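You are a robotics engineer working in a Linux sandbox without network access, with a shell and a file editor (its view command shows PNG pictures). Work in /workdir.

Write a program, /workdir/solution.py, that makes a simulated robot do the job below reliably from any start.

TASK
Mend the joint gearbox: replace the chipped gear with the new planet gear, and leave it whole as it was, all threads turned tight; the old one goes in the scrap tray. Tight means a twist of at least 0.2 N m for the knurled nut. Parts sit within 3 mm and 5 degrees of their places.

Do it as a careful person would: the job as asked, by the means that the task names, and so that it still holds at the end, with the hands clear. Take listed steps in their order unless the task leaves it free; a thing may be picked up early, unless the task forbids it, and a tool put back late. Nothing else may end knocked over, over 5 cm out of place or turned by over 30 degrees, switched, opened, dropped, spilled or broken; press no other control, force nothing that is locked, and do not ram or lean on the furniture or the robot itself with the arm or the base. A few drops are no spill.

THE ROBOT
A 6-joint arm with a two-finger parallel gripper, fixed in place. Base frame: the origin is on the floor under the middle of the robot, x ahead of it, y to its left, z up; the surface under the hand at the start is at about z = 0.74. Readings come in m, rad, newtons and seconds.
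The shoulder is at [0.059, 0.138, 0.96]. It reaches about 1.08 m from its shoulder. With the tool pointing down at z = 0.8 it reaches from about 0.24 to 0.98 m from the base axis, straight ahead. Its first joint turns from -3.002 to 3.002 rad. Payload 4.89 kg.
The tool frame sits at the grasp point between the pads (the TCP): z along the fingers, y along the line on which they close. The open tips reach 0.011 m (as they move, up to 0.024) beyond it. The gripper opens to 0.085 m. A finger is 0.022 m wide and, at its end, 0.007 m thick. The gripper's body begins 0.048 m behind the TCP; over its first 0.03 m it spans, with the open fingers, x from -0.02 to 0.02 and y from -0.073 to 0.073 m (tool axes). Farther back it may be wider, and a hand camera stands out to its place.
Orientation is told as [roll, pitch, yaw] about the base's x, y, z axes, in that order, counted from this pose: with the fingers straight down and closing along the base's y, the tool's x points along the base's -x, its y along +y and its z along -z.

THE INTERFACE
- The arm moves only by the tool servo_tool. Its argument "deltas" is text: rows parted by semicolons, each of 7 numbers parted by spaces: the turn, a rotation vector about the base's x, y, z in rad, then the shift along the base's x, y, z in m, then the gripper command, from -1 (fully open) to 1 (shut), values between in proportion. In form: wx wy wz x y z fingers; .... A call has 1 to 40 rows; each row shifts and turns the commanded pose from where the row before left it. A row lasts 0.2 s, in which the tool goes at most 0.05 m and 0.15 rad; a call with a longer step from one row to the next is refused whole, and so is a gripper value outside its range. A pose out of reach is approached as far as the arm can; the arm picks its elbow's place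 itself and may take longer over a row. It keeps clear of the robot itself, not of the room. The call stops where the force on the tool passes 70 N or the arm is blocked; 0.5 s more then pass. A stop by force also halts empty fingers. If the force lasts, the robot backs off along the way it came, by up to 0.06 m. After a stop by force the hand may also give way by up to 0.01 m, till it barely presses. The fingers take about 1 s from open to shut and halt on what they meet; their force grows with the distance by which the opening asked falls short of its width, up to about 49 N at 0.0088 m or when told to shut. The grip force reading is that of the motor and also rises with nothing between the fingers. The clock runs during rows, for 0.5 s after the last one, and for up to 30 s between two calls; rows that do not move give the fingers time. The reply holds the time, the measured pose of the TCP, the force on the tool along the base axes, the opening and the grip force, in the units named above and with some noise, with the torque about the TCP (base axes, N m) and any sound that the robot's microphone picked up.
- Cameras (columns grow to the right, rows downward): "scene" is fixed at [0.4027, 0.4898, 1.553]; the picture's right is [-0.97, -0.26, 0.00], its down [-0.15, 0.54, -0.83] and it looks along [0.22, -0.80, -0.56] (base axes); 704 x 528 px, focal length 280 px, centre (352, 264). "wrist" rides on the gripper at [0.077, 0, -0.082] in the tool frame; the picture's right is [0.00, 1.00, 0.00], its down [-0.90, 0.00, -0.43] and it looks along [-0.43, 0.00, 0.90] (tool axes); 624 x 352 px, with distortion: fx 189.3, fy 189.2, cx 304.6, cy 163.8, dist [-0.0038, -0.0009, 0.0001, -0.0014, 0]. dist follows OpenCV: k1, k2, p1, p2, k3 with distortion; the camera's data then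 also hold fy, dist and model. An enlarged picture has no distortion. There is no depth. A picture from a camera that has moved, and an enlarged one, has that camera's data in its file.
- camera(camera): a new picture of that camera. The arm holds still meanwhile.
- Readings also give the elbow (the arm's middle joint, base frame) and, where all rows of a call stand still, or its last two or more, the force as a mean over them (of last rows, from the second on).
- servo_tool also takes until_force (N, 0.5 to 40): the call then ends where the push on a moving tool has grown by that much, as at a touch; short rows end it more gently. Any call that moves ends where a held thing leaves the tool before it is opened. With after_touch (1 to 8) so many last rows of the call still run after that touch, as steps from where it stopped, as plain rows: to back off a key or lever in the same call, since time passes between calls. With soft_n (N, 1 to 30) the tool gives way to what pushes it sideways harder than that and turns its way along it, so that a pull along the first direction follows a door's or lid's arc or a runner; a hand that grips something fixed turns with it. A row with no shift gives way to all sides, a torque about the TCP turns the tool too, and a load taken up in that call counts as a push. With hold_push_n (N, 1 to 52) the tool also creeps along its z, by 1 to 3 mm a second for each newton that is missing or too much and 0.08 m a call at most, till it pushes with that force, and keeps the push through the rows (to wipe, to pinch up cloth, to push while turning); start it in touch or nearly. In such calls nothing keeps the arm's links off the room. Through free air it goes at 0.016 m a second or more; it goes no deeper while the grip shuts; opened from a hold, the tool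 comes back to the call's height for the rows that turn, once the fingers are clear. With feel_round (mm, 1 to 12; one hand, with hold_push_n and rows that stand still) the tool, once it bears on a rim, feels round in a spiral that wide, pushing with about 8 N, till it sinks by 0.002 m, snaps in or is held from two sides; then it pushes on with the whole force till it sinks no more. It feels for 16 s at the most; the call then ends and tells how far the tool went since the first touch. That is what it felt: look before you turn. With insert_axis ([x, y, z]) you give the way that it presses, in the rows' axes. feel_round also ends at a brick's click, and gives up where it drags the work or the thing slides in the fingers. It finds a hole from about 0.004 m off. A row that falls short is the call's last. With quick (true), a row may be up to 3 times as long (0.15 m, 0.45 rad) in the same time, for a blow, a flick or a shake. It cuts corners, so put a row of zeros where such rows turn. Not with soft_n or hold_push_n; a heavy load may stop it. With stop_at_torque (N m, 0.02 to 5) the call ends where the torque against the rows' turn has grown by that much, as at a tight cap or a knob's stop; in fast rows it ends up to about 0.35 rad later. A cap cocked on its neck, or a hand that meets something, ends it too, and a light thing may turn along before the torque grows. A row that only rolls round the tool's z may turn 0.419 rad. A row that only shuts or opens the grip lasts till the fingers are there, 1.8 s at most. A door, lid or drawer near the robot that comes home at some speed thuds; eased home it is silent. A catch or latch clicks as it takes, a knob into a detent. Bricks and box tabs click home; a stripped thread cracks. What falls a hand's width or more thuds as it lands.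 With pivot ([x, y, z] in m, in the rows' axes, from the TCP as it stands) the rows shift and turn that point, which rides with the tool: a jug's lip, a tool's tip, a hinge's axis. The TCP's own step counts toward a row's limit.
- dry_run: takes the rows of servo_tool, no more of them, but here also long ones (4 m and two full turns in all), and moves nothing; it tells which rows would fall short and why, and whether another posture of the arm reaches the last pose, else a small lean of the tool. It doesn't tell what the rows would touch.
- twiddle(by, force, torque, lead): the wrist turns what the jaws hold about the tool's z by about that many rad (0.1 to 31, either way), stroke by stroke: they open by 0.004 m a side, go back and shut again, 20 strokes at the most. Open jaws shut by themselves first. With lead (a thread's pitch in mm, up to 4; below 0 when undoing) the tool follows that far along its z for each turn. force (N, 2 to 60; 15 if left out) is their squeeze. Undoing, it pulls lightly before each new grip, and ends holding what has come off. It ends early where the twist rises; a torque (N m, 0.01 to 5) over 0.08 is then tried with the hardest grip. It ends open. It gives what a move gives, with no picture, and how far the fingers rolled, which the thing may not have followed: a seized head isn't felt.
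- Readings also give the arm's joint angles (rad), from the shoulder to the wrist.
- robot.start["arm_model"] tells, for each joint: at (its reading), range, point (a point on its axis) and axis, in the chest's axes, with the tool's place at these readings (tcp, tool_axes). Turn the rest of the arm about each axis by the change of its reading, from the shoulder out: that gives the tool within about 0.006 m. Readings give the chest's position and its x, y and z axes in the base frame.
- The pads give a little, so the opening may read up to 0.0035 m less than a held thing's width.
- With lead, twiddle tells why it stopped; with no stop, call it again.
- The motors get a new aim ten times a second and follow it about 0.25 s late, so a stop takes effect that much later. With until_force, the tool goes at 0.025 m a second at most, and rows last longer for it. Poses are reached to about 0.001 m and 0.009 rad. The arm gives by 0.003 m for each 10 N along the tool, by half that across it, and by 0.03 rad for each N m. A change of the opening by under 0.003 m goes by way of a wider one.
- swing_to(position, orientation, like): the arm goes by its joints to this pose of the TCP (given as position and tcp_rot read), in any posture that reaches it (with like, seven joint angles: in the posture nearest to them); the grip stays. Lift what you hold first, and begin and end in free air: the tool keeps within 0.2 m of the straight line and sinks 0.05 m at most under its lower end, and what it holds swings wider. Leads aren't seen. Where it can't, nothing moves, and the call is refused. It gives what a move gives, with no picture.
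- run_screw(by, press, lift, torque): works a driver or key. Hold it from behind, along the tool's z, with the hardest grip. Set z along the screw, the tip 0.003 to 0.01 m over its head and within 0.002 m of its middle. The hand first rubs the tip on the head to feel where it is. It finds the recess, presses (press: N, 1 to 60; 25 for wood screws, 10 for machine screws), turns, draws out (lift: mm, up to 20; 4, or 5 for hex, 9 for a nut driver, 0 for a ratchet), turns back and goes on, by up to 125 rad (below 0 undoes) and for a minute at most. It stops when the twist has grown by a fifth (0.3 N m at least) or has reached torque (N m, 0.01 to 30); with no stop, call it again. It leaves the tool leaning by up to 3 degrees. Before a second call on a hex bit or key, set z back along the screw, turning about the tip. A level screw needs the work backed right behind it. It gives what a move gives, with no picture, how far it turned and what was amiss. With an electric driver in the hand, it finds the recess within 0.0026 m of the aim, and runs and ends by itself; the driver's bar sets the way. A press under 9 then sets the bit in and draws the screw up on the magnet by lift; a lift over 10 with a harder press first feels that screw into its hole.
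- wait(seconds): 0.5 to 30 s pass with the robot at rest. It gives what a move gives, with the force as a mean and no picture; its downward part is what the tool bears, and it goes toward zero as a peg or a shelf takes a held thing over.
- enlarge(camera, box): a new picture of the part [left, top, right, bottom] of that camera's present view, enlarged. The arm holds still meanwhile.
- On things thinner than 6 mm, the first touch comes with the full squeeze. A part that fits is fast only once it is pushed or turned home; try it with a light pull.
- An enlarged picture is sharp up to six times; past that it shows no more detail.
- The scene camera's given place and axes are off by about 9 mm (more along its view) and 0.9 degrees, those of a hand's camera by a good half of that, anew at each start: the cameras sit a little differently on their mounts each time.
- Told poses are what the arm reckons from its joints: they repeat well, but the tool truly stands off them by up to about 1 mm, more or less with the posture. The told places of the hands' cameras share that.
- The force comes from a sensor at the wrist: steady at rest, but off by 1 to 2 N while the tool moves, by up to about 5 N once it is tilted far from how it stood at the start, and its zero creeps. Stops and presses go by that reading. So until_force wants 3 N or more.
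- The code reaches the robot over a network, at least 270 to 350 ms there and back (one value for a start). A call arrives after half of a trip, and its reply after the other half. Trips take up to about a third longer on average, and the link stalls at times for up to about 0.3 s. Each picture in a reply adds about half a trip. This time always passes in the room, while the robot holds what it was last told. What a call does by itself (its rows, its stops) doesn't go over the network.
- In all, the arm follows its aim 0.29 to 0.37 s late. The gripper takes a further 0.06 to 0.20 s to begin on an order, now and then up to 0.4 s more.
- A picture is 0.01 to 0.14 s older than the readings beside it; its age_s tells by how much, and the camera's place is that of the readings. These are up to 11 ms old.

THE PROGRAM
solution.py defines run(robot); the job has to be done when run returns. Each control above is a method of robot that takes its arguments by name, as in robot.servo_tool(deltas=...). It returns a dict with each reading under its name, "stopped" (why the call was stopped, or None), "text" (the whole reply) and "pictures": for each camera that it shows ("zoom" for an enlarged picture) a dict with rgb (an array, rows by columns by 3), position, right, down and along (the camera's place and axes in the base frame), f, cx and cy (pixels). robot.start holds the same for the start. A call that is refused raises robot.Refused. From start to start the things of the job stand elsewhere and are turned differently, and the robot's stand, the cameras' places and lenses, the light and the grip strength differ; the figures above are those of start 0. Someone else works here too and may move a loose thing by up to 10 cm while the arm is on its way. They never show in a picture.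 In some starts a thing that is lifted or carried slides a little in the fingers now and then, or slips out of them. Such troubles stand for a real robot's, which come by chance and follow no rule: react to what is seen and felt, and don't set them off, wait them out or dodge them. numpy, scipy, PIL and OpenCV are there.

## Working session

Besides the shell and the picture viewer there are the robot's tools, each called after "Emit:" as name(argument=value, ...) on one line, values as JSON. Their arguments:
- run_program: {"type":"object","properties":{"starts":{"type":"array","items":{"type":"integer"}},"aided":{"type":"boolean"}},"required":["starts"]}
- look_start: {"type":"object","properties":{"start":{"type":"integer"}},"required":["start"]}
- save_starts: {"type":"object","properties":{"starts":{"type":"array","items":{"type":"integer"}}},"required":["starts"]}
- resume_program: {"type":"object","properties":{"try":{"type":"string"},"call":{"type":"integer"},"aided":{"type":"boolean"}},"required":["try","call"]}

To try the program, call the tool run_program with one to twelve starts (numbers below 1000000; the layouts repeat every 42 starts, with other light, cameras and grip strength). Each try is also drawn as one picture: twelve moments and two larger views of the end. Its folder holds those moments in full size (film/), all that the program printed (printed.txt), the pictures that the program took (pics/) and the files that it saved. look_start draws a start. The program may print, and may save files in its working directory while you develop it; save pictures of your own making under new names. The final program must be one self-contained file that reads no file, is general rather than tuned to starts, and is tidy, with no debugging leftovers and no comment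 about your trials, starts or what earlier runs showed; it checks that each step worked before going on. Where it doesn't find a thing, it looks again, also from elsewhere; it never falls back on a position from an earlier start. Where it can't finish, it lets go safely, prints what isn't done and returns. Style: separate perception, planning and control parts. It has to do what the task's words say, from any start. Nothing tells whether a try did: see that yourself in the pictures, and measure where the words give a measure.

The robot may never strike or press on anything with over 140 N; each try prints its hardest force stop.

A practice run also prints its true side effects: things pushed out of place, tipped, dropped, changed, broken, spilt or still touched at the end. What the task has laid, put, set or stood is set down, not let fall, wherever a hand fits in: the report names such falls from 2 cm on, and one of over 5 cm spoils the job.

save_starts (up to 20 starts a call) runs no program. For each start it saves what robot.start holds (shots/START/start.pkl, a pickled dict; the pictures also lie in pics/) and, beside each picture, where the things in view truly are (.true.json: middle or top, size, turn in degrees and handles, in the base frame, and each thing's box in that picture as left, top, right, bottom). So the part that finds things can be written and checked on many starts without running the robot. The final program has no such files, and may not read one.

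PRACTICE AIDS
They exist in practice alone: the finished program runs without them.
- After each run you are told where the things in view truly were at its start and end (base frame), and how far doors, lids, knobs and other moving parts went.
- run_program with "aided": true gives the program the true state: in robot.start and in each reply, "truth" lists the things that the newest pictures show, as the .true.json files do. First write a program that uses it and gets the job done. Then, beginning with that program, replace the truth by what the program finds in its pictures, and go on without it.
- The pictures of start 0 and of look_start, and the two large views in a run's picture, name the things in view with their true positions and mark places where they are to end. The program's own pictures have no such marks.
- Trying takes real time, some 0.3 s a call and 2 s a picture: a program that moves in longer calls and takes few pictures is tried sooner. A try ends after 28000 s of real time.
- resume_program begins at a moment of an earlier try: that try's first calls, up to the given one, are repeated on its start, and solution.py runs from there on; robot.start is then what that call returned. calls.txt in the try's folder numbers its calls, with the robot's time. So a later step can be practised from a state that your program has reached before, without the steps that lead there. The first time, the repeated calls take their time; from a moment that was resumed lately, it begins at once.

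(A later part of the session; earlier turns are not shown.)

```bash
cd /workdir && cat src/d_plan.py src/e_ctrl.py
```

```text
# ======================================================================================
# Planning: what lies where, how to grip it, where to park it, and which way to carry it
# ======================================================================================

JAW_ROOM = 0.012        # by how much the jaws open wider than a part
MAX_YAW = 2.1
PITCH_RANGE = (-0.45, 0.95)     # near the table; a pitch below 0 lowers the hand's camera
OVERVIEWS = [(-0.11, 0, 0.35), (0.03, 0, 0.31), (-0.04, -0.17, 0.33), (-0.04, 0.17, 0.33)]


@dataclass(eq=False)
class Part:
    shape: Shape
    pose: Pose              # where it was last seen or put
    seat: Pose = None       # where it belongs in the gearbox
    seat_yaw: float = 0.0   # how the hand stands to put it there
    adrift: bool = False    # it has fallen or toppled since

    @property
    def solids(self):
        return [self.pose.apply(solid) for solid in self.shape.bulk]

    @property
    def seated(self):
        """Whether it is in its seat; a nut may be anywhere on its thread."""
        rise = self.pose.p[2] - self.seat.p[2]
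        return (flat_distance(self.pose.p, self.seat.p) < 0.002 and self.pose.tilt < 0.06
                and -self.shape.thread - 0.003 < rise < 0.0025)


@dataclass
class Bench:
    gearbox: Pose
    parts: list = field(default_factory=list)
    points: np.ndarray = None   # places on the table,
    room: np.ndarray = None     # and how much bare table was seen round each

    @property
    def level(self):
        return self.gearbox.p[2]

    @property
    def housing(self):
        return [self.gearbox.apply(solid) for solid in HOUSING]

    def add(self, shape, pose, adrift=False):
        self.parts.append(Part(shape, pose, adrift=adrift))
        return self.parts[-1]

    def others(self, part):
        return [other for other in self.parts if other is not part and not other.adrift]

    def solids(self, without=None):
        return self.housing + [solid for part in self.others(without) for solid in part.solids]

    def distance_out(self, point):
        return flat_distance(point, self.gearbox.p)

    def rule_out(self, spot, radius):
        self.room = np.minimum(self.room, np.linalg.norm((self.points - spot)[:, :2], axis=1) - radius)


def places_on_table(bench, part, view):
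    """Where a picture shows something like a part that is not accounted for; nearest to its last place first."""
    places = [place for place in spots(view, part.shape, bench.level, bench.solids(without=part))
              if PLATE_RADIUS < bench.distance_out(place) < 0.5 and np.hypot(*place[:2]) < REACH]
    return sorted(places, key=lambda place: flat_distance(place, part.pose.p))


def places_on_gearbox(bench, part, view):
    alike = [solid for other in bench.others(part) if other.shape is part.shape for solid in other.solids]
    places = [place for place in spots(view, part.shape, bench.level + PERCHES[1], alike)
              if bench.distance_out(place) < PLATE_RADIUS]
    return sorted(places, key=lambda place: flat_distance(place, part.pose.p))


class Relief:
    """The heights of the known things as seen from above, each grown sideways by a margin."""
    CELL = 0.002
    SIZE = 700

    def __init__(self, bench, margin, without=None):
        self.corner = bench.gearbox.p[:2] - self.CELL * self.SIZE / 2
        heights = np.full((self.SIZE, self.SIZE), bench.level, np.float32)
        for solid in sorted(bench.solids(without), key=lambda solid: solid[:, 2].max()):
            cv2.fillConvexPoly(heights, cv2.convexHull(self.cells(solid)), float(solid[:, 2].max()))
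        width = 2 * round(margin / self.CELL) + 1
        self.heights = cv2.dilate(heights, cv2.getStructuringElement(cv2.MORPH_ELLIPSE, (width, width)))

    def cells(self, points):
        return np.clip(np.round((points[:, :2] - self.corner) / self.CELL), 0, self.SIZE - 1).astype(np.int32)

    def headroom(self, points):
        columns, rows = self.cells(points).T
        return np.min(points[:, 2] - self.heights[rows, columns])

    def clearing_height(self, start, goal, cloud):
        """The least height of the TCP at which the cloud that it carries gets from one pose to another."""
        spin = goal.tool_yaw - start.tool_yaw
        count = 1 + int(flat_distance(start.p, goal.p) / 0.008 + np.linalg.norm(turn_between(start.R, goal.R)) / 0.05)
        way = [start, *poses_between(start, goal, spin, count)]
        return max(pose.p[2] - self.headroom(pose.apply(cloud)) for pose in way)


@dataclass
class Grasp:
    pose: Pose
    width: float
    square: bool    # the hand stands along the part's axis, as it must to put it in


def grasp_yaw(part):
    """The hand's yaw on a part with which it will stand best in the gearbox."""
    if part.seat is None or part.shape.period < THIRD:
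        return part.seat_yaw
    return wrap(part.seat_yaw + part.pose.yaw - part.seat.yaw)


def hand_at(point, depth, yaw, pitch, width):
    """The hand's pose with its finger tips reaching `depth` past a point."""
    return Pose.tool(point, yaw, pitch) @ Pose.upright(UP * (depth - tip_reach(width)))


def standing_grasps(part, yaws):
    """Groups of grasps from above on a part that stands or leans."""
    shape, pose = part.shape, part.pose
    base = Pose(pose.p, turn(heading(bearing(pose.R[:, 2]) + np.pi / 2) * pose.tilt))
    for pitch in (0, 0.3, -0.3, 0.6):
        tips = UP * (shape.grip_height + 0.009 * abs(np.sin(pitch)))
        yield [Grasp(base @ hand_at(tips, 0, yaw, pitch, shape.grip_width), shape.grip_width, pitch == 0) for yaw in yaws]


def righting_grasps(part, yaws):
    """Groups of grasps across a toppled part's axis, so that pitching the hand stands it up."""
    shape, pose = part.shape, part.pose
    waist, width = pose.apply(UP * shape.waist[0]), shape.waist[1]
    height = waist[2] - pose.apply(shape.cloud)[:, 2].min()
    for pitch, side in ((PITCH_RANGE[0], np.pi), (0, np.pi), (0, 0), (0.45, np.pi), (0.45, 0), (PITCH_RANGE[0], 0)):
        depth = min((height - 0.0025 - 0.008 * abs(np.sin(pitch))) / np.cos(pitch), 0.008)
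        yield [Grasp(hand_at(waist, depth, yaw, pitch, width), width, False)
               for yaw in (yaws if pose.tilt > 2.95 else [bearing(pose.R[:, 2]) + side])]


def rough_grasps(part, yaws):
    """Groups of grasps on a small part from any side, which serve to get it out of a tight place."""
    cloud = part.pose.apply(part.shape.cloud)
    for pitch in (0, 0.3, -0.3, 0.6):
        group = []
        for yaw in yaws:
            axes = turn(UP * yaw)
            low, high = (cloud @ axes).min(0), (cloud @ axes).max(0)
            tips = at_height(axes @ (low + high) / 2, low[2] + 0.003 + 0.009 * abs(np.sin(pitch)))
            group.append(Grasp(hand_at(tips, 0, yaw, pitch, high[1] - low[1]), high[1] - low[1], False))
        yield sorted(group, key=lambda grasp: round(grasp.width / 0.004))


def plan_grasp(bench, part):
    """The best way to grip a part that the things round it allow."""
    best_yaw = grasp_yaw(part)
    yaws = sorted(wrap(best_yaw + np.arange(-15, 16) * 0.2), key=lambda yaw: abs(yaw - best_yaw))
    kinds = [standing_grasps] if part.pose.tilt < 0.6 else [righting_grasps] if part.shape.waist else []
    kinds += [rough_grasps] if part.shape.waist else []
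    reliefs = [Relief(bench, margin, without=part) for margin in (0.008, 0.004, 0.0)]
    for group in (group for kind in kinds for group in kind(part, yaws)):
        for relief, grasp in product(reliefs, group):
            if abs(grasp.pose.tool_yaw) <= MAX_YAW:
                if relief.headroom(grasp.pose.apply(hand_cloud(grasp.width + JAW_ROOM))) > 0.0005:
                    return grasp
    return None


def plan_lift(bench, part, hand, square):
    """Where the hand first takes a part: off its support, out from under the gearbox's plate, and level."""
    middle = part.shape.middle(part.pose)
    if middle[2] > bench.level + PLATE_LEVEL:
        shift = UP * 0.03
    else:
        overhang = max(PLATE_RADIUS + part.shape.radius + 0.005 - bench.distance_out(middle), 0)
        shift = UP * 0.012 + overhang * heading(bearing(middle - bench.gearbox.p))
    if not square:
        return hand.shifted(shift)
    return Pose.tool(hand.p + shift + UP * part.shape.radius * np.sin(part.pose.tilt), hand.tool_yaw)


def plan_route(bench, start, goal):
    """Poses on the way from one pose to another that go round the gearbox, where a small part would get lost."""
    centre = bench.gearbox.p
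    first = bearing(start.p - centre)
    sweep = wrap(bearing(goal.p - centre) - first)
    count = 1 + int(abs(sweep) / 0.5)
    way = poses_between(start, goal, goal.tool_yaw - start.tool_yaw, count)
    for share, pose in zip(np.arange(1, count) / count, way):
        radius = np.clip(bench.distance_out(pose.p), PLATE_RADIUS + 0.03, None)
        pose.p = at_height(centre + radius * heading(first + share * sweep), pose.p[2])
    return way


def plan_seating(part, grip):
    """The hand's pose with a held part in its seat; a small part goes in whichever way looks the same."""
    goal = part.seat @ grip.inverse()
    if part.shape.period < THIRD:
        spin = part.seat_yaw - goal.tool_yaw
        spin -= wrap(spin, part.shape.period) if part.shape.mesh_depth else 0
        goal = part.seat @ Pose.upright(np.zeros(3), spin) @ grip.inverse()
    return goal


def plan_parking(bench, part):
    """Bare places for a part, with room for the hand; first those that are near and on its side of the gearbox."""
    centre, radius, points, room = bench.gearbox.p, part.shape.radius, bench.points, bench.room
    for other in bench.others(part):
        room = np.minimum(room, np.linalg.norm((points - other.pose.p)[:, :2], axis=1) - other.shape.radius)
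    spare = room - max(radius + 0.02, 0.045)
    usable = ((spare > 0) & (np.linalg.norm(points - centre, axis=1) > max(radius + 0.13, 0.17))
              & ((points - centre) @ heading(bearing(centre)) < 0.05) & (np.abs(np.hypot(*points[:, :2].T) - 0.6) < 0.24))
    points, origin = points[usable], at_height(part.pose.p, bench.level)
    ways = origin + np.linspace(0, 1, 30)[:, None, None] * (points - origin)
    share_over_gearbox = np.mean(np.linalg.norm(ways - centre, axis=-1) < 0.1, 0)
    cost = np.linalg.norm(points - origin, axis=1) * (1 + 3 * share_over_gearbox) - 2 * np.minimum(spare[usable], 0.025)
    return points[np.argsort(cost)[::20]]


def touch_down(part, grip, width, axes, spot):
    """The hand's pose, turned in a given way, when a held part or the hand itself comes down on a spot."""
    cloud = np.vstack([grip.apply(part.shape.cloud), hand_cloud(width)])
    return Pose(at_height(spot - axes @ part.shape.middle(grip), spot[2] - (cloud @ axes[2]).min()), axes)


def plan_set_down(bench, part, grip, width, yaw):
    """The hand's pose with a held part on the best bare place, as upright as the hand can bring it.

    A hand that has to lean for that leans away from the back of the table.
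    """
    axis = TOOL_DOWN @ grip.R[:, 2]
    pitch = np.clip(wrap(-np.arctan2(axis[0], axis[2]) - 0.55) + 0.55, *PITCH_RANGE)
    yaws = [yaw, 0.0] if pitch < 0.35 else sorted([MAX_YAW, -MAX_YAW, 1.6, -1.6], key=lambda other: -other * yaw)
    relief = Relief(bench, 0.015, without=part)
    for spot, other in product(plan_parking(bench, part), yaws):
        goal = touch_down(part, grip, width, Pose.tool(spot, other, pitch).R, spot)
        if relief.headroom(goal.apply(hand_cloud(width + JAW_ROOM))) > -0.001:
            return goal
    return None


def calibration_poses(hub_top):
    """Poses from which the camera sees the ring's hub from near and far and from all sides."""
    stances = [((0, 0, 0.11), 0, 0), ((0.06, 0, 0.05), 0, 0), ((0.01, 0, 0.06), 1.4, 0.3), ((0, 0, 0.04), 2.0, 0),
               ((0.03, 0.06, 0.07), 0.5, 0), ((0, 0, 0.04), -2.0, 0), ((0.01, 0, 0.06), -1.4, 0.3), ((0, 0, 0.04), 0, 0)]
    return [Pose.tool(hub_top, yaw, pitch) @ Pose.upright(-np.array(offset)) for offset, yaw, pitch in stances]


def inspection_poses(bench, shape, place):
    """Two poses, well above whatever lies on a place, from which the gearbox does not hide it."""
    inwards = np.clip(bearing(bench.gearbox.p - place), -1.4, 1.4) if bench.distance_out(place) > 0.05 else 0.0
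    return [Pose.tool(place + UP * (0.04 + 1.6 * shape.radius), inwards + side) for side in (-0.7, 0.7)]


# ======================================================================================
# Control: the arm, the gripper and the hand's camera
# ======================================================================================

class Failure(Exception):
    """Something that ends the job."""


class Mishap(Failure):
    """Something after which a step can be tried again."""


class Arm:
    """Keeps track of the commanded pose, from which the robot's rows count."""
    WRIST_END = 2.85
    ROLL_STEP = 0.41

    def __init__(self, robot):
        self.robot, self.reading = robot, robot.start
        self.aim = self.tool
        self.asked_opening = WIDE_OPEN
        self.held_width = None

    @property
    def tool(self):
        axes = Rotation.from_euler('xyz', self.reading['tcp_rot']).as_matrix() @ TOOL_DOWN
        return Pose(np.array(self.reading['position']), axes)

    @property
    def opening(self):
        return self.reading['opening']

    @property
    def wrist(self):
        return self.reading['joint angles'][-1]

    def row(self, spin=(0, 0, 0), shift=(0, 0, 0)):
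        return np.array([*spin, *shift, np.clip(1 - 2 * self.asked_opening / WIDE_OPEN, -1, 1)])

    def jaw_row(self, opening):
        self.asked_opening = opening
        return self.row()

    def roll_rows(self, angle, step=ROLL_STEP):
        count = int(abs(angle) / step) + 1
        return [self.row(UP * angle / count)] * count

    def call(self, rows, **options):
        deltas = '; '.join(' '.join(f'{value:.6f}' for value in row) for row in rows)
        self.reading = self.robot.servo_tool(deltas=deltas, **options)
        return self.reading['stopped'] or ''

    def send(self, rows, **options):
        """Runs rows, and tells whether they were stopped."""
        for first in range(0, len(rows), 40):
            batch = np.array(rows[first:first + 40])
            stopped = self.call(batch, **options)
            for row in batch:
                self.aim = Pose(self.aim.p + row[3:6], turn(row[:3]) @ self.aim.R)
            if 'left the tool' in stopped or (self.held_width and self.opening < self.held_width - 0.005):
                self.call([self.row(shift=UP * 0.0003)] * 4)    # the fingers close up, and the robot notes the loss
                self.aim, self.held_width = self.tool, None
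                raise Mishap('it slipped out of the fingers')
            if 'hold_push_n' in options or (stopped and not options):
                self.aim = self.tool
            elif stopped:
                spin = wrap(self.tool.tool_yaw - self.aim.tool_yaw) if batch[:, 2].any() else 0
                way = unit(batch[-1, 3:6]) if batch[-1, 3:6].any() else UP
                self.aim = Pose(self.aim.p + way * (way @ (self.tool.p - self.aim.p)), turn(UP * spin) @ self.aim.R)
            if stopped:
                return True
        return False

    def rows_through(self, goals, step):
        yaw = self.aim.tool_yaw
        yaw += 2 * np.pi * round((self.reading['joint angles'][0] - self.wrist - yaw) / (2 * np.pi))
        way = [self.aim]
        for goal in goals:
            spin, yaw = goal.tool_yaw - yaw, goal.tool_yaw
            lean = np.linalg.norm(turn_between(turn(UP * spin) @ way[-1].R, goal.R))
            count = 1 + int(max(np.linalg.norm(goal.p - way[-1].p) / step, (abs(spin) + lean) / 0.14))
            way += poses_between(way[-1], goal, spin, count)
        return [self.row(turn_between(a.R, b.R), b.p - a.p) for a, b in zip(way, way[1:])]

    def move(self, *goals, step=0.04):
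        """Goes through free air. The aim is drawn towards where the tool settles, which evens out its bias."""
        if self.send(self.rows_through(goals, step)):
            raise Mishap(f"the arm was held up ({self.reading['stopped']})")
        aim, tool = self.aim, self.tool
        if np.linalg.norm(tool.p - goals[-1].p) > 0.004:
            self.aim = tool
            raise Mishap('the arm did not get there')
        self.aim = Pose(aim.p + 0.3 * (tool.p - aim.p), turn(0.3 * turn_between(aim.R, tool.R)) @ aim.R)

    def rise(self, height, step=0.04):
        self.move(self.aim.shifted(UP * height), step=step)

    def feel(self, shift, force):
        """Goes slowly along a line, and tells whether a force stopped it before the end."""
        count = 1 + int(np.linalg.norm(shift) / 0.003)
        return self.send([self.row(shift=shift / count)] * count, until_force=force)

    def open_to(self, opening):
        self.held_width = None
        if abs(opening - self.asked_opening) > 0.003:
            self.send([self.jaw_row(opening)])

    def take_hold(self, width):
        """Shuts the fingers on something of a given width, or with None of any width."""
        self.send([self.jaw_row(0.0)])
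        if self.opening < 0.006 or abs(self.opening - (width or self.opening)) > 0.0035:
            raise Mishap('the fingers did not close on it')
        self.held_width = self.opening

    def release(self, floor):
        """Lets go of whatever the fingers are shut on, but first lowers it until it bears."""
        if self.opening > self.asked_opening + 0.002:
            self.held_width = None
            self.feel(UP * (floor - self.aim.p[2]), 6)
            self.open_to(min(self.opening + JAW_ROOM, WIDE_OPEN))

    def feel_for_hole(self):
        self.send([self.row()] * 10, hold_push_n=10, feel_round=3)

    def waggle(self, angle):
        """Pushes lightly while turning to and fro, so that teeth or studs find their gaps."""
        rows = [row for swing in (1, -2, 1) for row in self.roll_rows(swing * angle, angle / 4)]
        self.send(rows, hold_push_n=6)

    def wind_back(self, way, opening, z):
        """Lets go and turns the wrist to the start of a stroke; way is 1 for undoing and -1 for doing up."""
        self.held_width = None
        rows = [self.jaw_row(opening), *self.roll_rows(self.wrist - way * self.WRIST_END)]
        if self.send(rows + [self.row(shift=UP * (z - self.aim.p[2]))]):
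            raise Mishap('the hand cannot turn round the nut')

    def stroke(self, angle, opening, torque, step=ROLL_STEP):
        """Grips and turns; tells how far it turned and whether the torque stopped it."""
        before = self.wrist
        stopped = self.send([self.jaw_row(opening), *self.roll_rows(angle, step)], stop_at_torque=torque)
        return before - self.wrist, stopped

    def tighten(self, opening, torque):
        """Turns on in small steps with the hardest grip; tells whether the twist has stood at `torque` again and again.

        The pads ride over a knurl's ribs, so that one high reading would prove little.
        """
        self.send([self.jaw_row(opening), *self.roll_rows(self.wrist - self.reading['joint angles'][0] + 1.2)])
        zero, twists = self.reading['torque'][2], []
        self.send([self.jaw_row(0.0)])
        for _ in range(36):
            self.send(self.roll_rows(-0.09, 0.031), stop_at_torque=0.7)
            twists.append(self.reading['torque'][2] - zero)
            if twists[-1] > 2.5 * torque or sum(twist > torque for twist in twists) == 7:
                return True
        return False


class Eyes:
    """The hand's camera."""

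    def __init__(self, robot, arm):
        self.robot, self.arm = robot, arm
        self.mount_error = np.zeros(6)
        self.start_view = View(robot.start['pictures']['wrist'], tool=arm.tool, opening=arm.opening)
        self.mount = arm.tool.inverse() @ self.start_view.camera

    def look(self, points=None, margin=0.0):
        """A picture of some points, as large as they fit in with a margin; without points, of all in view."""
        whole = self.start_view
        middle, half = whole.size / 2, whole.size / 2
        if points is not None:
            camera = self.arm.tool @ self.mount @ Pose(self.mount_error[:3], turn(self.mount_error[3:]))
            pixels = whole.project(points, camera)
            low, high = pixels.min(0), pixels.max(0)
            border = margin * whole.f / np.linalg.norm(points.mean(0) - camera.p)
            half = half * np.clip(np.max(((high - low) / 2 + border) / half), 1 / 6, 1)
            middle = np.clip((low + high) / 2, half, whole.size - half)
        box = [int(round(value)) for value in (*(middle - half), *(middle + half))]
        picture = self.robot.enlarge(camera='wrist', box=box)['pictures']['zoom']
        return View(picture, self.mount_error, self.arm.tool, self.arm.opening)

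    def look_at(self, shape, pose, margin=0.01):
        return self.look(pose.apply(np.vstack(shape.bulk)), margin)
```

```bash
cd /workdir && cat src/f_job.py
```

```text
# ======================================================================================
# The job
# ======================================================================================

ATTEMPTS = 10
GOOD_FIT = 0.5
HOVER = 0.035           # over its grasp, the hand's camera has a part in full view
TOUCH = 8.0             # N
RUN_DOWN_TORQUE = 0.15  # N m
TIGHT_TORQUE = 0.28     # N m


class Job:
    def __init__(self, robot):
        self.robot = robot
        self.arm = Arm(robot)
        self.eyes = Eyes(robot, self.arm)
        self.bench = self.cover = self.ring = self.old_gear = self.new_gear = self.tray = None
        self.nuts = []
        self.load = self.grip = None    # the part in the hand, and its pose in the tool's frame
        self.ring_phase = 0.0           # how the planets stood when the ring came off

    def steps(self):
        yield 'find the gearbox, the new gear and the scrap tray', self.take_stock
        for k in range(3):
            yield f'take off nut {k + 1}', lambda k=k: self.take_off(self.nuts[k])
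        yield 'take off the bearing cover', lambda: self.take_off(self.cover)
        yield 'take off the ring gear', lambda: self.take_off(self.ring)
        yield 'put the chipped gear in the scrap tray', self.scrap_old_gear
        yield 'put in the new planet gear', self.fit_new_gear
        yield 'put back the ring gear', self.fit_ring
        yield 'put back the bearing cover', lambda: self.persist(self.cover, self.install)
        for k in range(3):
            yield (f'put back nut {k + 1} and turn it tight',
                   lambda k=k: self.persist(self.nuts[k], self.install, self.screw_down))

    def persist(self, part, *actions):
        """Does things with a part, starting over when something goes wrong on the way."""
        for attempt in range(ATTEMPTS):
            try:
                if attempt:
                    self.free_hand()
                for action in actions:
                    action(part)
                return
            except Mishap as mishap:
                print(f'The {part.shape.name}: {mishap}.')
        raise Failure(f'too much went wrong with the {part.shape.name}')

    # ---- getting about

    def travel(self, goal):
        """Goes to a pose over all that is known to be in the way; ends higher if the pose is not clear."""
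        arm, bench = self.arm, self.bench
        cloud = hand_cloud(arm.opening)
        if self.load:
            cloud = np.vstack([cloud, self.grip.apply(self.load.shape.cloud)])
        way = plan_route(bench, arm.aim, goal) if self.load and self.load.shape.waist else [goal]
        relief = Relief(bench, 0.006, without=self.load)
        height = max(relief.clearing_height(a, b, cloud) for a, b in zip([arm.aim, *way], way)) + 0.012
        if flat_distance(arm.aim.p, goal.p) > 0.04:
            height = max(height, bench.level + (0.03 if self.load else 0.072) - (cloud @ goal.R[2]).min())
        if arm.aim.p[2] < height - 0.002:
            arm.rise(height - arm.aim.p[2])
        arm.move(*[Pose(at_height(pose.p, max(height, goal.p[2])), pose.R) for pose in way])
        end = max(relief.clearing_height(goal, goal, cloud) + 0.008, goal.p[2])
        if end < height - 0.005:
            arm.move(Pose(at_height(goal.p, end), goal.R))

    def overviews(self):
        """Pictures of the table from one stance after another; notes the bare places that they show."""
        bench = self.bench
        for count, stance in enumerate(OVERVIEWS):
            if not self.load:
                self.arm.open_to(WIDE_OPEN)
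            self.travel(Pose.tool(bench.gearbox.p + stance))
            view = self.eyes.look()
            bench.points, room = bare_table(view, bench.gearbox.p, bench.solids(without=self.load))
            bench.room = np.maximum(bench.room, room) if count else room
            yield view

    # ---- finding things

    def take_stock(self):
        hub = self.calibrate_on(self.find_gearbox())
        guess = hub.shifted(UP * (COVER_LEVEL - PLATE_LEVEL))
        cover = fit_standing(self.eyes.look_at(COVER, guess), COVER, guess, 0.003, np.pi)
        if cover.support < 0.35:
            raise Failure('the bearing cover is not on the gearbox')
        gearbox = Pose.upright(hub.p - UP * PLATE_LEVEL, cover.pose.yaw)
        self.bench = Bench(gearbox)
        self.ring = self.bench.add(RING, gearbox.shifted(UP * PLATE_LEVEL))
        self.cover = self.bench.add(COVER, gearbox.shifted(UP * COVER_LEVEL))
        self.nuts = [self.bench.add(NUT, gearbox @ Pose.upright(stud)) for stud in STUDS]
        self.new_gear, self.tray = (self.bench.add(shape, gearbox, adrift=True) for shape in (NEW_GEAR, TRAY))
        for view in self.overviews():
            for part in (self.new_gear, self.tray):
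                self.keep_track(part, view)
            if not (self.new_gear.adrift or self.tray.adrift):
                return
        raise Failure('the new gear or the scrap tray is nowhere to be seen')

    def find_gearbox(self):
        """The rough pose of the ring gear in the closed gearbox."""
        start = self.arm.aim
        for yaw in (None, 0.6, -0.6, 0.0):
            if yaw is None:
                views = [self.eyes.start_view, View(self.robot.start['pictures']['scene'])]
            else:
                self.arm.move(Pose.tool(start.p, yaw))
                views = [self.eyes.look()]
            for spot in (gearbox_spot(view, TABLE_LEVEL) for view in views):
                if spot is None:
                    continue
                self.arm.move(Pose.tool(spot + [-0.04, 0, 0.31]))
                spot = gearbox_spot(self.eyes.look(), TABLE_LEVEL)
                if spot is None:
                    continue
                guess = Pose.upright(spot + UP * PLATE_LEVEL)
                ring = fit_standing(self.eyes.look_at(RING, guess, 0.05), RING, guess, 0.035, 0, play=0.004)
                if ring.support > 0.3:
                    return Pose.upright(at_height(ring.pose.p, guess.p[2]))
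        raise Failure('the gearbox is nowhere to be seen')

    def calibrate_on(self, hub):
        """Finds how the camera sits on its mount, and with that the exact pose of the ring's hub."""
        for _ in range(3):
            views = []
            for pose in calibration_poses(hub.p + UP * RING.height):
                self.arm.move(pose)
                views.append(self.eyes.look_at(RING_HUB, hub, 0.02))
            calibration = calibrate_mount(views, hub)
            if calibration:
                self.eyes.mount_error, hub = calibration
                return hub
        raise Failure("the hand's camera could not be calibrated")

    def keep_track(self, part, view):
        """Notes where an overview shows a part standing on the table."""
        for place in places_on_table(self.bench, part, view)[:4]:
            if not part.adrift and flat_distance(place, part.pose.p) < 0.012:
                return
            guess = Pose.upright(place, part.pose.yaw)
            fit = fit_standing(self.eyes.look_at(part.shape, guess, 0.03), part.shape, guess, 0.015, np.pi,
                               hidden_by=self.bench.housing)
            if fit.support > GOOD_FIT:
                part.pose, part.adrift = fit.pose, False
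                return

    def examine(self, part, play=0.001):
        """Looks closely where a part is thought to stand, and tells whether it does."""
        shape = part.shape
        self.arm.open_to(shape.grip_width + JAW_ROOM)
        grasp = plan_grasp(self.bench, part)
        square = grasp and grasp.square
        self.travel(grasp.pose.shifted(UP * HOVER) if square else inspection_poses(self.bench, shape, part.pose.p)[0])
        fit = fit_standing(self.eyes.look_at(shape, part.pose, 0.012), shape, part.pose, 0.01, np.pi, play)
        if fit.support > GOOD_FIT:
            part.pose = fit.pose
        return fit.support > GOOD_FIT

    def inspect(self, part, place):
        """Looks at a place from two sides, and tells whether the part lies there in any way."""
        bench, shape = self.bench, part.shape
        levels = PERCHES if bench.distance_out(place) < PLATE_RADIUS else [0.0]
        places = [at_height(place, bench.level + level) for level in levels]
        views = []
        for pose in inspection_poses(bench, shape, places[-1]):
            self.travel(pose)
            views.append(self.eyes.look(np.vstack([places, places[-1] + UP * shape.height]), shape.radius + 0.025))
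        fit = fit_fallen(views, shape, places, part.pose.yaw, 0.018)
        if fit.support < shape.sure_fit:
            return False
        part.pose, part.adrift = fit.pose, False
        if fit.pose.tilt < 0.06:
            part.pose = Pose.upright(fit.pose.p, fit.pose.yaw)
            self.examine(part)
        return True

    def likely_places(self, part):
        """Where a lost part may lie: under the hand that lost it, on the table, or elsewhere on the gearbox."""
        bench, views = self.bench, []
        if bench.distance_out(part.pose.p) < PLATE_RADIUS:
            yield part.pose.p
        for view in self.overviews():
            views.append(view)
            yield from places_on_table(bench, part, view)[:3]
        for view in views:
            yield from places_on_gearbox(bench, part, view)[:3]

    def locate(self, part):
        """Finds a part, also if it has fallen or someone has moved it."""
        if not part.adrift and self.examine(part):
            return
        part.adrift, tried = True, []
        self.arm.open_to(WIDE_OPEN)
        for place in self.likely_places(part):
            if all(flat_distance(place, other) > 0.008 for other in tried) and self.inspect(part, place):
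                return
            tried.append(place)
        raise Failure(f'the {part.shape.name} is nowhere to be seen')

    def read_planets(self):
        """Looks into the open gearbox: for each pin, how well a whole and a chipped gear fit what is on it."""
        self.arm.open_to(WIDE_OPEN)
        gearbox = self.bench.gearbox
        self.travel(Pose.tool(gearbox.p + [0.03, 0, 0.16]))
        view = self.eyes.look(gearbox.apply(PINS), 0.028)
        return [[fit_standing(view, shape, gearbox @ Pose.upright(pin), 0.003, np.pi) for shape in (NEW_GEAR, OLD_GEAR)]
                for pin in PINS]

    def planet_phase(self, fits):
        """How the whole planets are turned; they all stand alike, as they mesh with one sun."""
        yaws = [whole.pose.yaw for whole, _ in fits if whole.support > GOOD_FIT]
        if len(yaws) < 2:
            raise Failure('the planet gears are not on their pins')
        teeth = 2 * np.pi / NEW_GEAR.period
        return np.angle(np.mean(np.exp(1j * teeth * np.array(yaws)))) / teeth

    def find_tray(self):
        """Leaves the hand over the tray."""
        tray, overviews = self.tray, self.overviews()
        while True:
            self.travel(Pose.tool(tray.pose.p + [0.02, 0, 0.14]))
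            fit = fit_standing(self.eyes.look_at(TRAY, tray.pose, 0.03), TRAY, tray.pose, 0.025, np.pi)
            if fit.support > GOOD_FIT:
                tray.pose = fit.pose
                return
            view = next(overviews, None)
            if view is None:
                raise Failure('the scrap tray is nowhere to be seen')
            self.keep_track(tray, view)

    def tray_holds(self, part):
        self.arm.open_to(WIDE_OPEN)
        self.find_tray()
        places = spots(self.eyes.look(), part.shape, self.bench.level + TRAY_FLOOR)
        return any(np.all(np.abs(self.tray.pose.inverse().apply(place)[:2]) < TRAY_INSIDE) for place in places)

    # ---- taking things up and putting them down

    def reach_round(self, part):
        """Brings the open fingers round a part that has just been located."""
        arm = self.arm
        grasp = plan_grasp(self.bench, part)
        if grasp is None:
            raise Failure(f'there is no room to grip the {part.shape.name}')
        if part.seat is None:
            part.seat, part.seat_yaw = part.pose.shifted(UP * part.shape.thread), grasp.pose.tool_yaw
        arm.open_to(grasp.width + JAW_ROOM)
        self.travel(grasp.pose @ Pose.upright(-UP * 0.025))
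        if arm.feel(grasp.pose.p - arm.aim.p, TOUCH) and np.linalg.norm(arm.tool.p - grasp.pose.p) > 0.0025:
            raise Mishap('the fingers met something on the way down')
        return grasp

    def take_hold(self, part, width):
        self.arm.take_hold(width)
        self.load, self.grip = part, self.arm.tool.inverse() @ part.pose
        self.grip.p[1] = 0

    def let_go(self):
        part, pose = self.load, self.arm.tool @ self.grip
        part.pose, part.adrift = Pose.upright(pose.p, pose.yaw), pose.tilt > 0.2
        self.load = None
        self.arm.open_to(self.arm.opening + JAW_ROOM)

    def check_grip(self):
        """Measures how the part sits in the fingers now."""
        guess = self.arm.tool @ self.grip
        fit = fit_held(self.eyes.look_at(self.load.shape, guess, 0.008), self.load.shape, guess)
        if fit.support < GOOD_FIT:
            raise Mishap('it sits badly in the fingers')
        self.grip = self.arm.tool.inverse() @ fit.pose

    def pick_up(self, part):
        """Takes up a located part, and tells whether the hand holds it squarely."""
        grasp = self.reach_round(part)
        if part.shape.thread and part.seated:
            self.unscrew(part)
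        else:
            self.take_hold(part, grasp.width if grasp.square else None)
            self.arm.move(plan_lift(self.bench, part, self.arm.aim, grasp.square), step=0.004)
        return grasp.square

    def pick_up_squarely(self, part):
        """A part that has toppled or lies awkwardly is first stood on a bare place."""
        for _ in range(6):
            if self.pick_up(part):
                return
            self.park(part)
            self.locate(part)
        raise Failure(f'the {part.shape.name} cannot be stood up')

    def set_down(self, goal):
        """Lowers the held part, and lets go if it bears at about that pose of the hand; tells whether it did."""
        arm = self.arm
        self.travel(goal.shifted(UP * 0.015))
        if not arm.feel(UP * (goal.p[2] - 0.01 - arm.aim.p[2]), TOUCH) or arm.tool.p[2] > goal.p[2] + 0.011:
            return False
        self.let_go()
        return True

    def park(self, part):
        """Stands the held part on a bare place of the table."""
        bench, overviews = self.bench, self.overviews()
        while True:
            goal = plan_set_down(bench, part, self.grip, self.arm.opening, self.arm.aim.tool_yaw)
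            if goal and self.set_down(goal):
                part.pose.p[2] = bench.level
                return
            if next(overviews, None) is None:
                raise Failure(f'there is no room on the table for the {part.shape.name}')
            if goal:
                bench.rule_out(goal.p, part.shape.radius)

    def free_hand(self):
        """After a mishap: stands what is still held on the table, notes what is lost, and draws the hand back."""
        if self.load and self.arm.held_width:
            self.park(self.load)
        elif self.load:
            self.load.pose, self.load.adrift = self.arm.tool @ self.grip, True
            self.load = None
        self.arm.release(self.bench.level)
        self.arm.rise(0.03)

    def install(self, part):
        """Puts a part in its seat, unless it is there."""
        self.locate(part)
        if part.seated:
            return
        self.pick_up_squarely(part)
        self.put_in_seat(part)
        if not self.examine(part, play=0.003) or not part.seated:
            raise Mishap('it does not sit in its place')

    def put_in_seat(self, part):
        arm = self.arm
        self.travel(plan_seating(part, self.grip))
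        height = arm.aim.p[2]
        for _ in range(3):
            self.check_grip()
            goal = plan_seating(part, self.grip)
            arm.move(Pose(at_height(goal.p, height), goal.R))
            if self.press_home(part):
                self.let_go()
                part.pose = part.seat
                return
            arm.rise(height - arm.aim.p[2], 0.005)
        raise Mishap('it does not go into its seat')

    def press_home(self, part):
        """Lowers the held part into its seat, feeling for the way where it catches; tells whether it is home."""
        arm, shape = self.arm, part.shape

        def way_left():
            return (arm.tool @ self.grip).p[2] - part.seat.p[2]

        for attempt in range(4):
            if attempt and way_left() < shape.mesh_depth:
                arm.waggle(0.002 / shape.radius)
            elif attempt:
                arm.feel_for_hole()
            arm.feel(-UP * (way_left() + 0.004), 10)
            if way_left() > 0.002:
                self.check_grip()
            if way_left() < 0.002:
                return True
        return False

    # ---- the steps

    def take_off(self, part):
        for view in self.overviews():
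            for loose in (self.new_gear, self.tray):
                self.keep_track(loose, view)
            if len(plan_parking(self.bench, part)):
                break
        self.persist(part, self.locate, self.pick_up, self.park)

    def unscrew(self, nut):
        """Undoes a nut stroke by stroke, until a light pull lifts it."""
        arm, full = self.arm, 2 * self.arm.WRIST_END
        grip_level = arm.aim.p[2] - nut.pose.p[2]
        for count in range(14):
            if nut.pose.p[2] > nut.seat.p[2] - 0.0001:
                self.take_hold(nut, NUT.grip_width)
                if not arm.feel(UP * 0.008, 5):
                    arm.rise(0.012, 0.004)
                    arm.send(arm.roll_rows(arm.wrist - arm.reading['joint angles'][0]))
                    return
                self.load = None
            arm.wind_back(1, NUT.grip_width + 0.009, nut.pose.p[2] + grip_level)
            if count in (0, 9):
                turned = arm.stroke(0.4, 0.0, 1.5, step=0.05)[0] + arm.stroke(full - 0.4, 0.0, 1.5)[0]
            else:
                turned = arm.stroke(full, NUT.grip_width - 0.004, 1.5)[0]
            nut.pose = nut.pose.shifted(UP * min(turned / (2 * np.pi) * THREAD_PITCH, nut.seat.p[2] - nut.pose.p[2]))
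        raise Failure('a nut does not come off')

    def screw_down(self, nut):
        """Runs a nut down with a light grip, which cannot overtighten it, and tightens it with a firm one."""
        self.reach_round(nut)
        arm, full = self.arm, 2 * self.arm.WRIST_END
        grip_level = arm.aim.p[2] - nut.pose.p[2]
        home = nut.seat.shifted(-UP * NUT.thread)
        for count in range(14):
            arm.wind_back(-1, NUT.grip_width + 0.009, nut.pose.p[2] + grip_level)
            if count == 0:
                arm.send([arm.jaw_row(NUT.grip_width - 0.004), arm.row(shift=-UP * 0.001)])
            turned, stopped = arm.stroke(-full, NUT.grip_width - 0.004, RUN_DOWN_TORQUE)
            nut.pose = nut.pose.shifted(UP * max(turned / (2 * np.pi) * THREAD_PITCH, home.p[2] - nut.pose.p[2]))
            if (stopped or count >= 8) and arm.tighten(NUT.grip_width + 0.009, TIGHT_TORQUE):
                break
        else:
            raise Failure('a nut does not come tight')
        nut.pose = home
        if not self.examine(nut, play=0.003) or abs(nut.pose.p[2] - home.p[2]) > 0.002:
            raise Failure('a nut is tight before it is down')

    def scrap_old_gear(self):
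        fits = self.read_planets()
        self.ring_phase = self.planet_phase(fits)
        index = int(np.argmax([chipped.support - whole.support for whole, chipped in fits]))
        if fits[index][1].support < 0.35:
            raise Failure('no gear looks chipped')
        for whole, _ in fits[:index] + fits[index + 1:]:
            self.bench.add(NEW_GEAR, whole.pose)
        self.old_gear = self.bench.add(OLD_GEAR, fits[index][1].pose)
        self.old_gear.seat_yaw = wrap(bearing(self.bench.gearbox.p - self.old_gear.pose.p))
        self.persist(self.old_gear, self.put_in_tray)

    def put_in_tray(self, part):
        if part.adrift and self.tray_holds(part):
            return
        self.locate(part)
        self.pick_up(part)
        self.find_tray()
        floor = self.tray.pose.p + UP * TRAY_FLOOR
        if not self.set_down(touch_down(part, self.grip, self.arm.opening, TOOL_DOWN, floor)):
            raise Mishap("it does not come to rest on the tray's floor")
        if not self.tray_holds(part):
            part.adrift = True
            raise Mishap('it is not in the tray')

    def fit_new_gear(self):
        gear = self.new_gear
        gear.seat = Pose.upright(self.old_gear.seat.p, self.planet_phase(self.read_planets()))
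        gear.seat_yaw = self.old_gear.seat_yaw
        self.persist(gear, self.install)

    def fit_ring(self):
        """The ring has three times a planet's teeth, so it follows a third of what the planets have turned."""
        turned = wrap(self.planet_phase(self.read_planets()) - self.ring_phase, NEW_GEAR.period)
        self.ring.seat = self.ring.seat @ Pose.upright(np.zeros(3), np.clip(turned / 3, -0.04, 0.04))
        self.persist(self.ring, self.install)

    def withdraw(self):
        """Lets go of what is still held, and takes the hand clear."""
        if self.bench is None:
            return
        try:
            self.free_hand()
        except Failure:
            self.load = None
            self.arm.release(self.bench.level)
        self.travel(Pose.tool(self.bench.gearbox.p + OVERVIEWS[0]))


def run(robot):
    job = Job(robot)
    steps = list(job.steps())
    try:
        while steps:
            steps[0][1]()
            steps.pop(0)
        print('The gearbox is mended.')
    except (Failure, robot.Refused) as failure:
        print(f'Stopped: {failure}. Not done: ' + '; '.join(name for name, _ in steps) + '.')
    try:
        job.withdraw()
    except (Failure, robot.Refused) as failure:
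        print(f'The hand could not be taken clear: {failure}.')
```

```bash
cd /workdir && ls runs | tail -30; cat show.sh; for d in runs/015*18*; do ./show.sh $d 170 | tail -70; done
```

```text
011_start9
012_start10
012_start11
012_start2
013_start0
013_start3
013_start5
013_start6
013_start7
013_start8
014_start0
014_start12
014_start13
014_start3
014_start5
014_start6
014_start8
014_start9
015_start0
015_start12
015_start14
015_start15
015_start16
015_start17
015_start18
015_start19
015_start2
015_start4
015_start5
015_start9
#!/bin/sh
# show.sh rundir : recovery story
grep -E "FAULT|^The |^Stopped|fit_fallen|places knurled|places bearing|places ring|places chipped|Traceback|Error|heard" $1/trace.txt | cut -c1-${2:-200}
FAULT: dropping knurled nut at row 2 of 4
The knurled nut: it slipped out of the fingers.
   L17 fit_fallen knurled nut [719.1 277.4 846. ] y0.4 t[ 0.4 -0. ] S0.89 d [ 0.4  0.1 47.9] TRUE [719. 278.] z0.846 y50.0 t0 cpu5
FAULT: dropping bearing cover at row 5 of 8
The bearing cover: it slipped out of the fingers.
   L26 fit_fallen bearing cover [640.9 277.  832.8] y0.1 t[-0.1  0.2] S0.88 d [ 1.  -0.2 34.6] TRUE [658. 277.] z0.832 y-90.0 t0 cpu11
FAULT: dropping ring gear at row 4 of 8
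#184 t465 travel<set_down<park [586.4 488.1 930.6] [-0.1  0.1  0.1] F [-0.3 -0.1 -0.5] Tz 0.01 o40.4/0 heard: thud
The ring gear: it slipped out of the fingers.
   L31 places ring gear [[582.0, 433.0, 740.0]]
   L32 fit_fallen ring gear [586.7 437.7 741.3] y-0.9 t[-0.1 -0. ] S0.92 d [4.6 5.  1.2] TRUE [586. 437.] z0.74 y-91.0 t0 cpu5
FAULT: dropping chipped gear at row 1 of 12
The chipped gear: it slipped out of the fingers.
   L39 places chipped gear [[521.0, 206.0, 740.0]]
   L40 fit_fallen chipped gear [523.6 204.9 759.9] y-25.4 t[-25.5  36. ] TILT130 S0.63 d [ 2.6 -0.9 19.7] TRUE [518. 211.] z0.724 y-124.0 t128 cpu7
FAULT: dropping knurled nut at row 1 of 4
The knurled nut: it slipped out of the fingers.
   L61 places knurled nut [[561.0, 424.0, 740.0], [924.0, 336.0, 740.0], [945.0, 218.0, 740.0]]
   L62 fit_fallen knurled nut [546.8 450.9 757.9] y160.8 t[  0.3 -53.3] TILT68 S0.00 d [-14.3  27.   17.8] TRUE [549. 493.] z0.74 y-150.0 t0 cpu3
The knurled nut: the arm did not get there.
The knurled nut: the arm did not get there.
The knurled nut: the arm did not get there.
The knurled nut: the arm did not get there.
The knurled nut: the arm did not get there.
The knurled nut: the arm did not get there.
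The knurled nut: the arm did not get there.
The knurled nut: the arm did not get there.
The knurled nut: the arm did not get there.
Stopped: too much went wrong with the knurled nut. Not done: put back nut 2 and turn it tight; put back nut 3 and turn it tight.
```

```bash
cd /workdir && grep -n -A45 "FAULT: dropping knurled nut at row 1 of 4" runs/015_start18/trace.txt | cut -c1-260; ls runs/015_start18 runs/015_start18/film
```

```text
411:FAULT: dropping knurled nut at row 1 of 4
412-#364 t838 pick_up<pick_up_squarely<install [559.9 424.  776.5] [0.  0.  0.1] F [-0.8  0.3 -0.3] Tz 0.0 o38.8/0 
413-#365 t840 pick_up<pick_up_squarely<install [559.9 424.  776.5] [0.  0.  0.1] F [-0.8  0.3 -0.4] Tz 0.0 o26.0/39 
414-#366 t842 pick_up<pick_up_squarely<install [559.8 424.1 777.4] [0.  0.  0.1] F [-0.7  0.5  0. ] Tz -0.02 o26.0/38 
415-The knurled nut: it slipped out of the fingers.
416-#367 t844 feel<release<free_hand [559.7 424.  776.4] [0.  0.  0.1] F [-0.4  1.4  0.3] Tz 0.0 o26.0/39 stopped in row 3: the force on the tool changed by as much as was asked; the commanded pose now lies on the ro
417-#368 t845 open_to<release<free_hand [559.8 424.  776.4] [0.  0.  0.1] F [-0.6  1.1  0. ] Tz 0.0 o38.8/0 
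418-#369 t846 rise<free_hand<persist [559.8 423.9 806.6] [0.  0.  0.1] F [-0.4  0.8 -0.2] Tz -0.03 o38.8/0 
419-#370 t848 open_to<locate<install [559.8 423.8 806.3] [0.  0.  0.1] F [-0.7  0.6 -0.4] Tz -0.01 o85.2/0 
420-#371 t849 rise<travel<overviews [559.5 423.9 822.7] [0.  0.  0.1] F [-0.5  0.6  0. ] Tz -0.02 o85.2/0 
421-#372 t852 travel<overviews<likely_places [ 530.2  277.5 1090.3] [ 0.1 -0.1  0.1] F [-0.7  0.9  0.4] Tz 0.0 o85.2/0 
422-   L61 places knurled nut [[561.0, 424.0, 740.0], [924.0, 336.0, 740.0], [945.0, 218.0, 740.0]]
423-#374 t856 travel<inspect<locate [561.2 424.7 823.6] [   0.2   -0.2 -101.9] F [-0.3  0.5  0.2] Tz 0.0 o85.2/0 
424-#375 t857 travel<inspect<locate [561.5 424.5 801.2] [   0.     0.3 -101.8] F [-0.3  0.  -0.4] Tz 0.02 o85.2/0 
425-#377 t861 travel<inspect<locate [561.2 424.4 801.2] [ -0.1   0.  -21.2] F [-0.8  0.4  0.2] Tz 0.0 o85.2/0 
426-   L62 fit_fallen knurled nut [546.8 450.9 757.9] y160.8 t[  0.3 -53.3] TILT68 S0.00 d [-14.3  27.   17.8] TRUE [549. 493.] z0.74 y-150.0 t0 cpu3
427-#379 t866 rise<travel<inspect [561.3 424.5 863.9] [  0.    0.  -21.3] F [-1.1  0.7  0.4] Tz 0.0 o85.2/0 
428-#380 t870 travel<inspect<locate [910.2 340.4 867.2] [   0.8    0.3 -116.7] F [-7.3  2.5  5.1] Tz 0.02 o85.6/0 out of reach, approached as far as the arm can: row 13 (row 13: joint 3 at its end (1 is at the shoulder); sho
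429-The knurled nut: the arm did not get there.
430-#381 t871 rise<free_hand<persist [907.1 338.1 882.7] [   0.2    0.4 -116.6] F [-0.1  1.2  0.1] Tz 0.01 o85.2/0 out of reach, approached as far as the arm can: row 1 (row 1: joint 3 at its end (1 is at the shoulder); short
431-The knurled nut: the arm did not get there.
432-#382 t872 rise<free_hand<persist [905.3 336.7 902.5] [   0.6    0.7 -116.7] F [-0.6  0.6  0.2] Tz 0.0 o85.2/0 out of reach, approached as far as the arm can: row 1 (row 1: joint 3 at its end (1 is at the shoulder); short
433-The knurled nut: the arm did not get there.
434-#383 t873 rise<free_hand<persist [903.6 336.6 913.6] [   0.8    0.8 -116.7] F [-1.   0.3  0.3] Tz -0.01 o85.2/0 out of reach, approached as far as the arm can: row 1 (row 1: joint 3 at its end (1 is at the shoulder); short
435-The knurled nut: the arm did not get there.
436-#384 t874 rise<free_hand<persist [902.3 336.4 922.8] [   1.1    1.  -116.7] F [-0.6  0.5  0.5] Tz 0.0 o85.2/0 out of reach, approached as far as the arm can: row 1 (row 1: joint 3 at its end (1 is at the shoulder); short
437-The knurled nut: the arm did not get there.
438-#385 t876 rise<free_hand<persist [901.3 336.3 932.2] [   1.2    1.1 -116.7] F [-0.2  0.8 -0.4] Tz 0.0 o85.2/0 out of reach, approached as far as the arm can: row 1 (row 1: joint 3 at its end (1 is at the shoulder); short
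439-The knurled nut: the arm did not get there.
440-#386 t877 rise<free_hand<persist [900.1 335.  942.1] [   1.3    1.3 -116.7] F [-1.1  0.3 -0.7] Tz 0.01 o85.2/0 out of reach, approached as far as the arm can: row 1 (row 1: joint 3 at its end (1 is at the shoulder); short
441-The knurled nut: the arm did not get there.
442-#387 t878 rise<free_hand<persist [898.2 334.7 951.8] [   1.5    1.4 -116.7] F [-0.2  1.1 -0.3] Tz -0.01 o85.2/0 out of reach, approached as far as the arm can: row 1 (row 1: joint 3 at its end (1 is at the shoulder); short
443-The knurled nut: the arm did not get there.
444-#388 t879 rise<free_hand<persist [896.8 334.6 960.8] [   1.7    1.7 -116.7] F [-0.2  0.9  0. ] Tz 0.01 o85.2/0 out of reach, approached as far as the arm can: row 1 (row 1: joint 3 at its end (1 is at the shoulder); short
445-The knurled nut: the arm did not get there.
446-Stopped: too much went wrong with the knurled nut. Not done: put back nut 2 and turn it tight; put back nut 3 and turn it tight.
447-#389 t880 rise<free_hand<withdraw [895.7 333.3 970.3] [   1.9    1.8 -116.6] F [-0.4  0.7 -0.6] Tz -0.01 o85.2/0 out of reach, approached as far as the arm can: row 1 (row 1: joint 3 at its end (1 is at the shoulder); short
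448-#390 t885 travel<withdraw<<module> [ 529.6  278.4 1090.5] [-0.1  0.2  0. ] F [-0.6  0.8  0. ] Tz 0.0 o85.2/0 
runs/015_start18:
calls.txt
film
film.png
log001.pkl
log002.pkl
log003.pkl
log004.pkl
log005.pkl
log006.pkl
log007.pkl
log008.pkl
log009.pkl
log010.pkl
log011.pkl
log012.pkl
log013.pkl
log014.pkl
log015.pkl
log016.pkl
log017.pkl
log018.pkl
log019.pkl
log020.pkl
log021.pkl
log022.pkl
log023.pkl
log024.pkl
log025.pkl
log026.pkl
log027.pkl
log028.pkl
log029.pkl
log030.pkl
log031.pkl
log032.pkl
log033.pkl
log034.pkl
log035.pkl
log036.pkl
log037.pkl
log038.pkl
log039.pkl
log040.pkl
log041.pkl
log042.pkl
log043.pkl
log044.pkl
log045.pkl
log046.pkl
log047.pkl
log048.pkl
log049.pkl
log050.pkl
log051.pkl
log052.pkl
log053.pkl
log054.pkl
log055.pkl
log056.pkl
log057.pkl
log058.pkl
log059.pkl
log060.pkl
log061.pkl
log062.pkl
log063.pkl
pics
printed.txt
solution.py
trace.txt

runs/015_start18/film:
00_0s.png
01_36s.png
02_63s.png
03_112s.png
04_148s.png
05_212s.png
06_269s.png
07_373s.png
08_467s.png
09_644s.png
10_760s.png
11_885s.png
```

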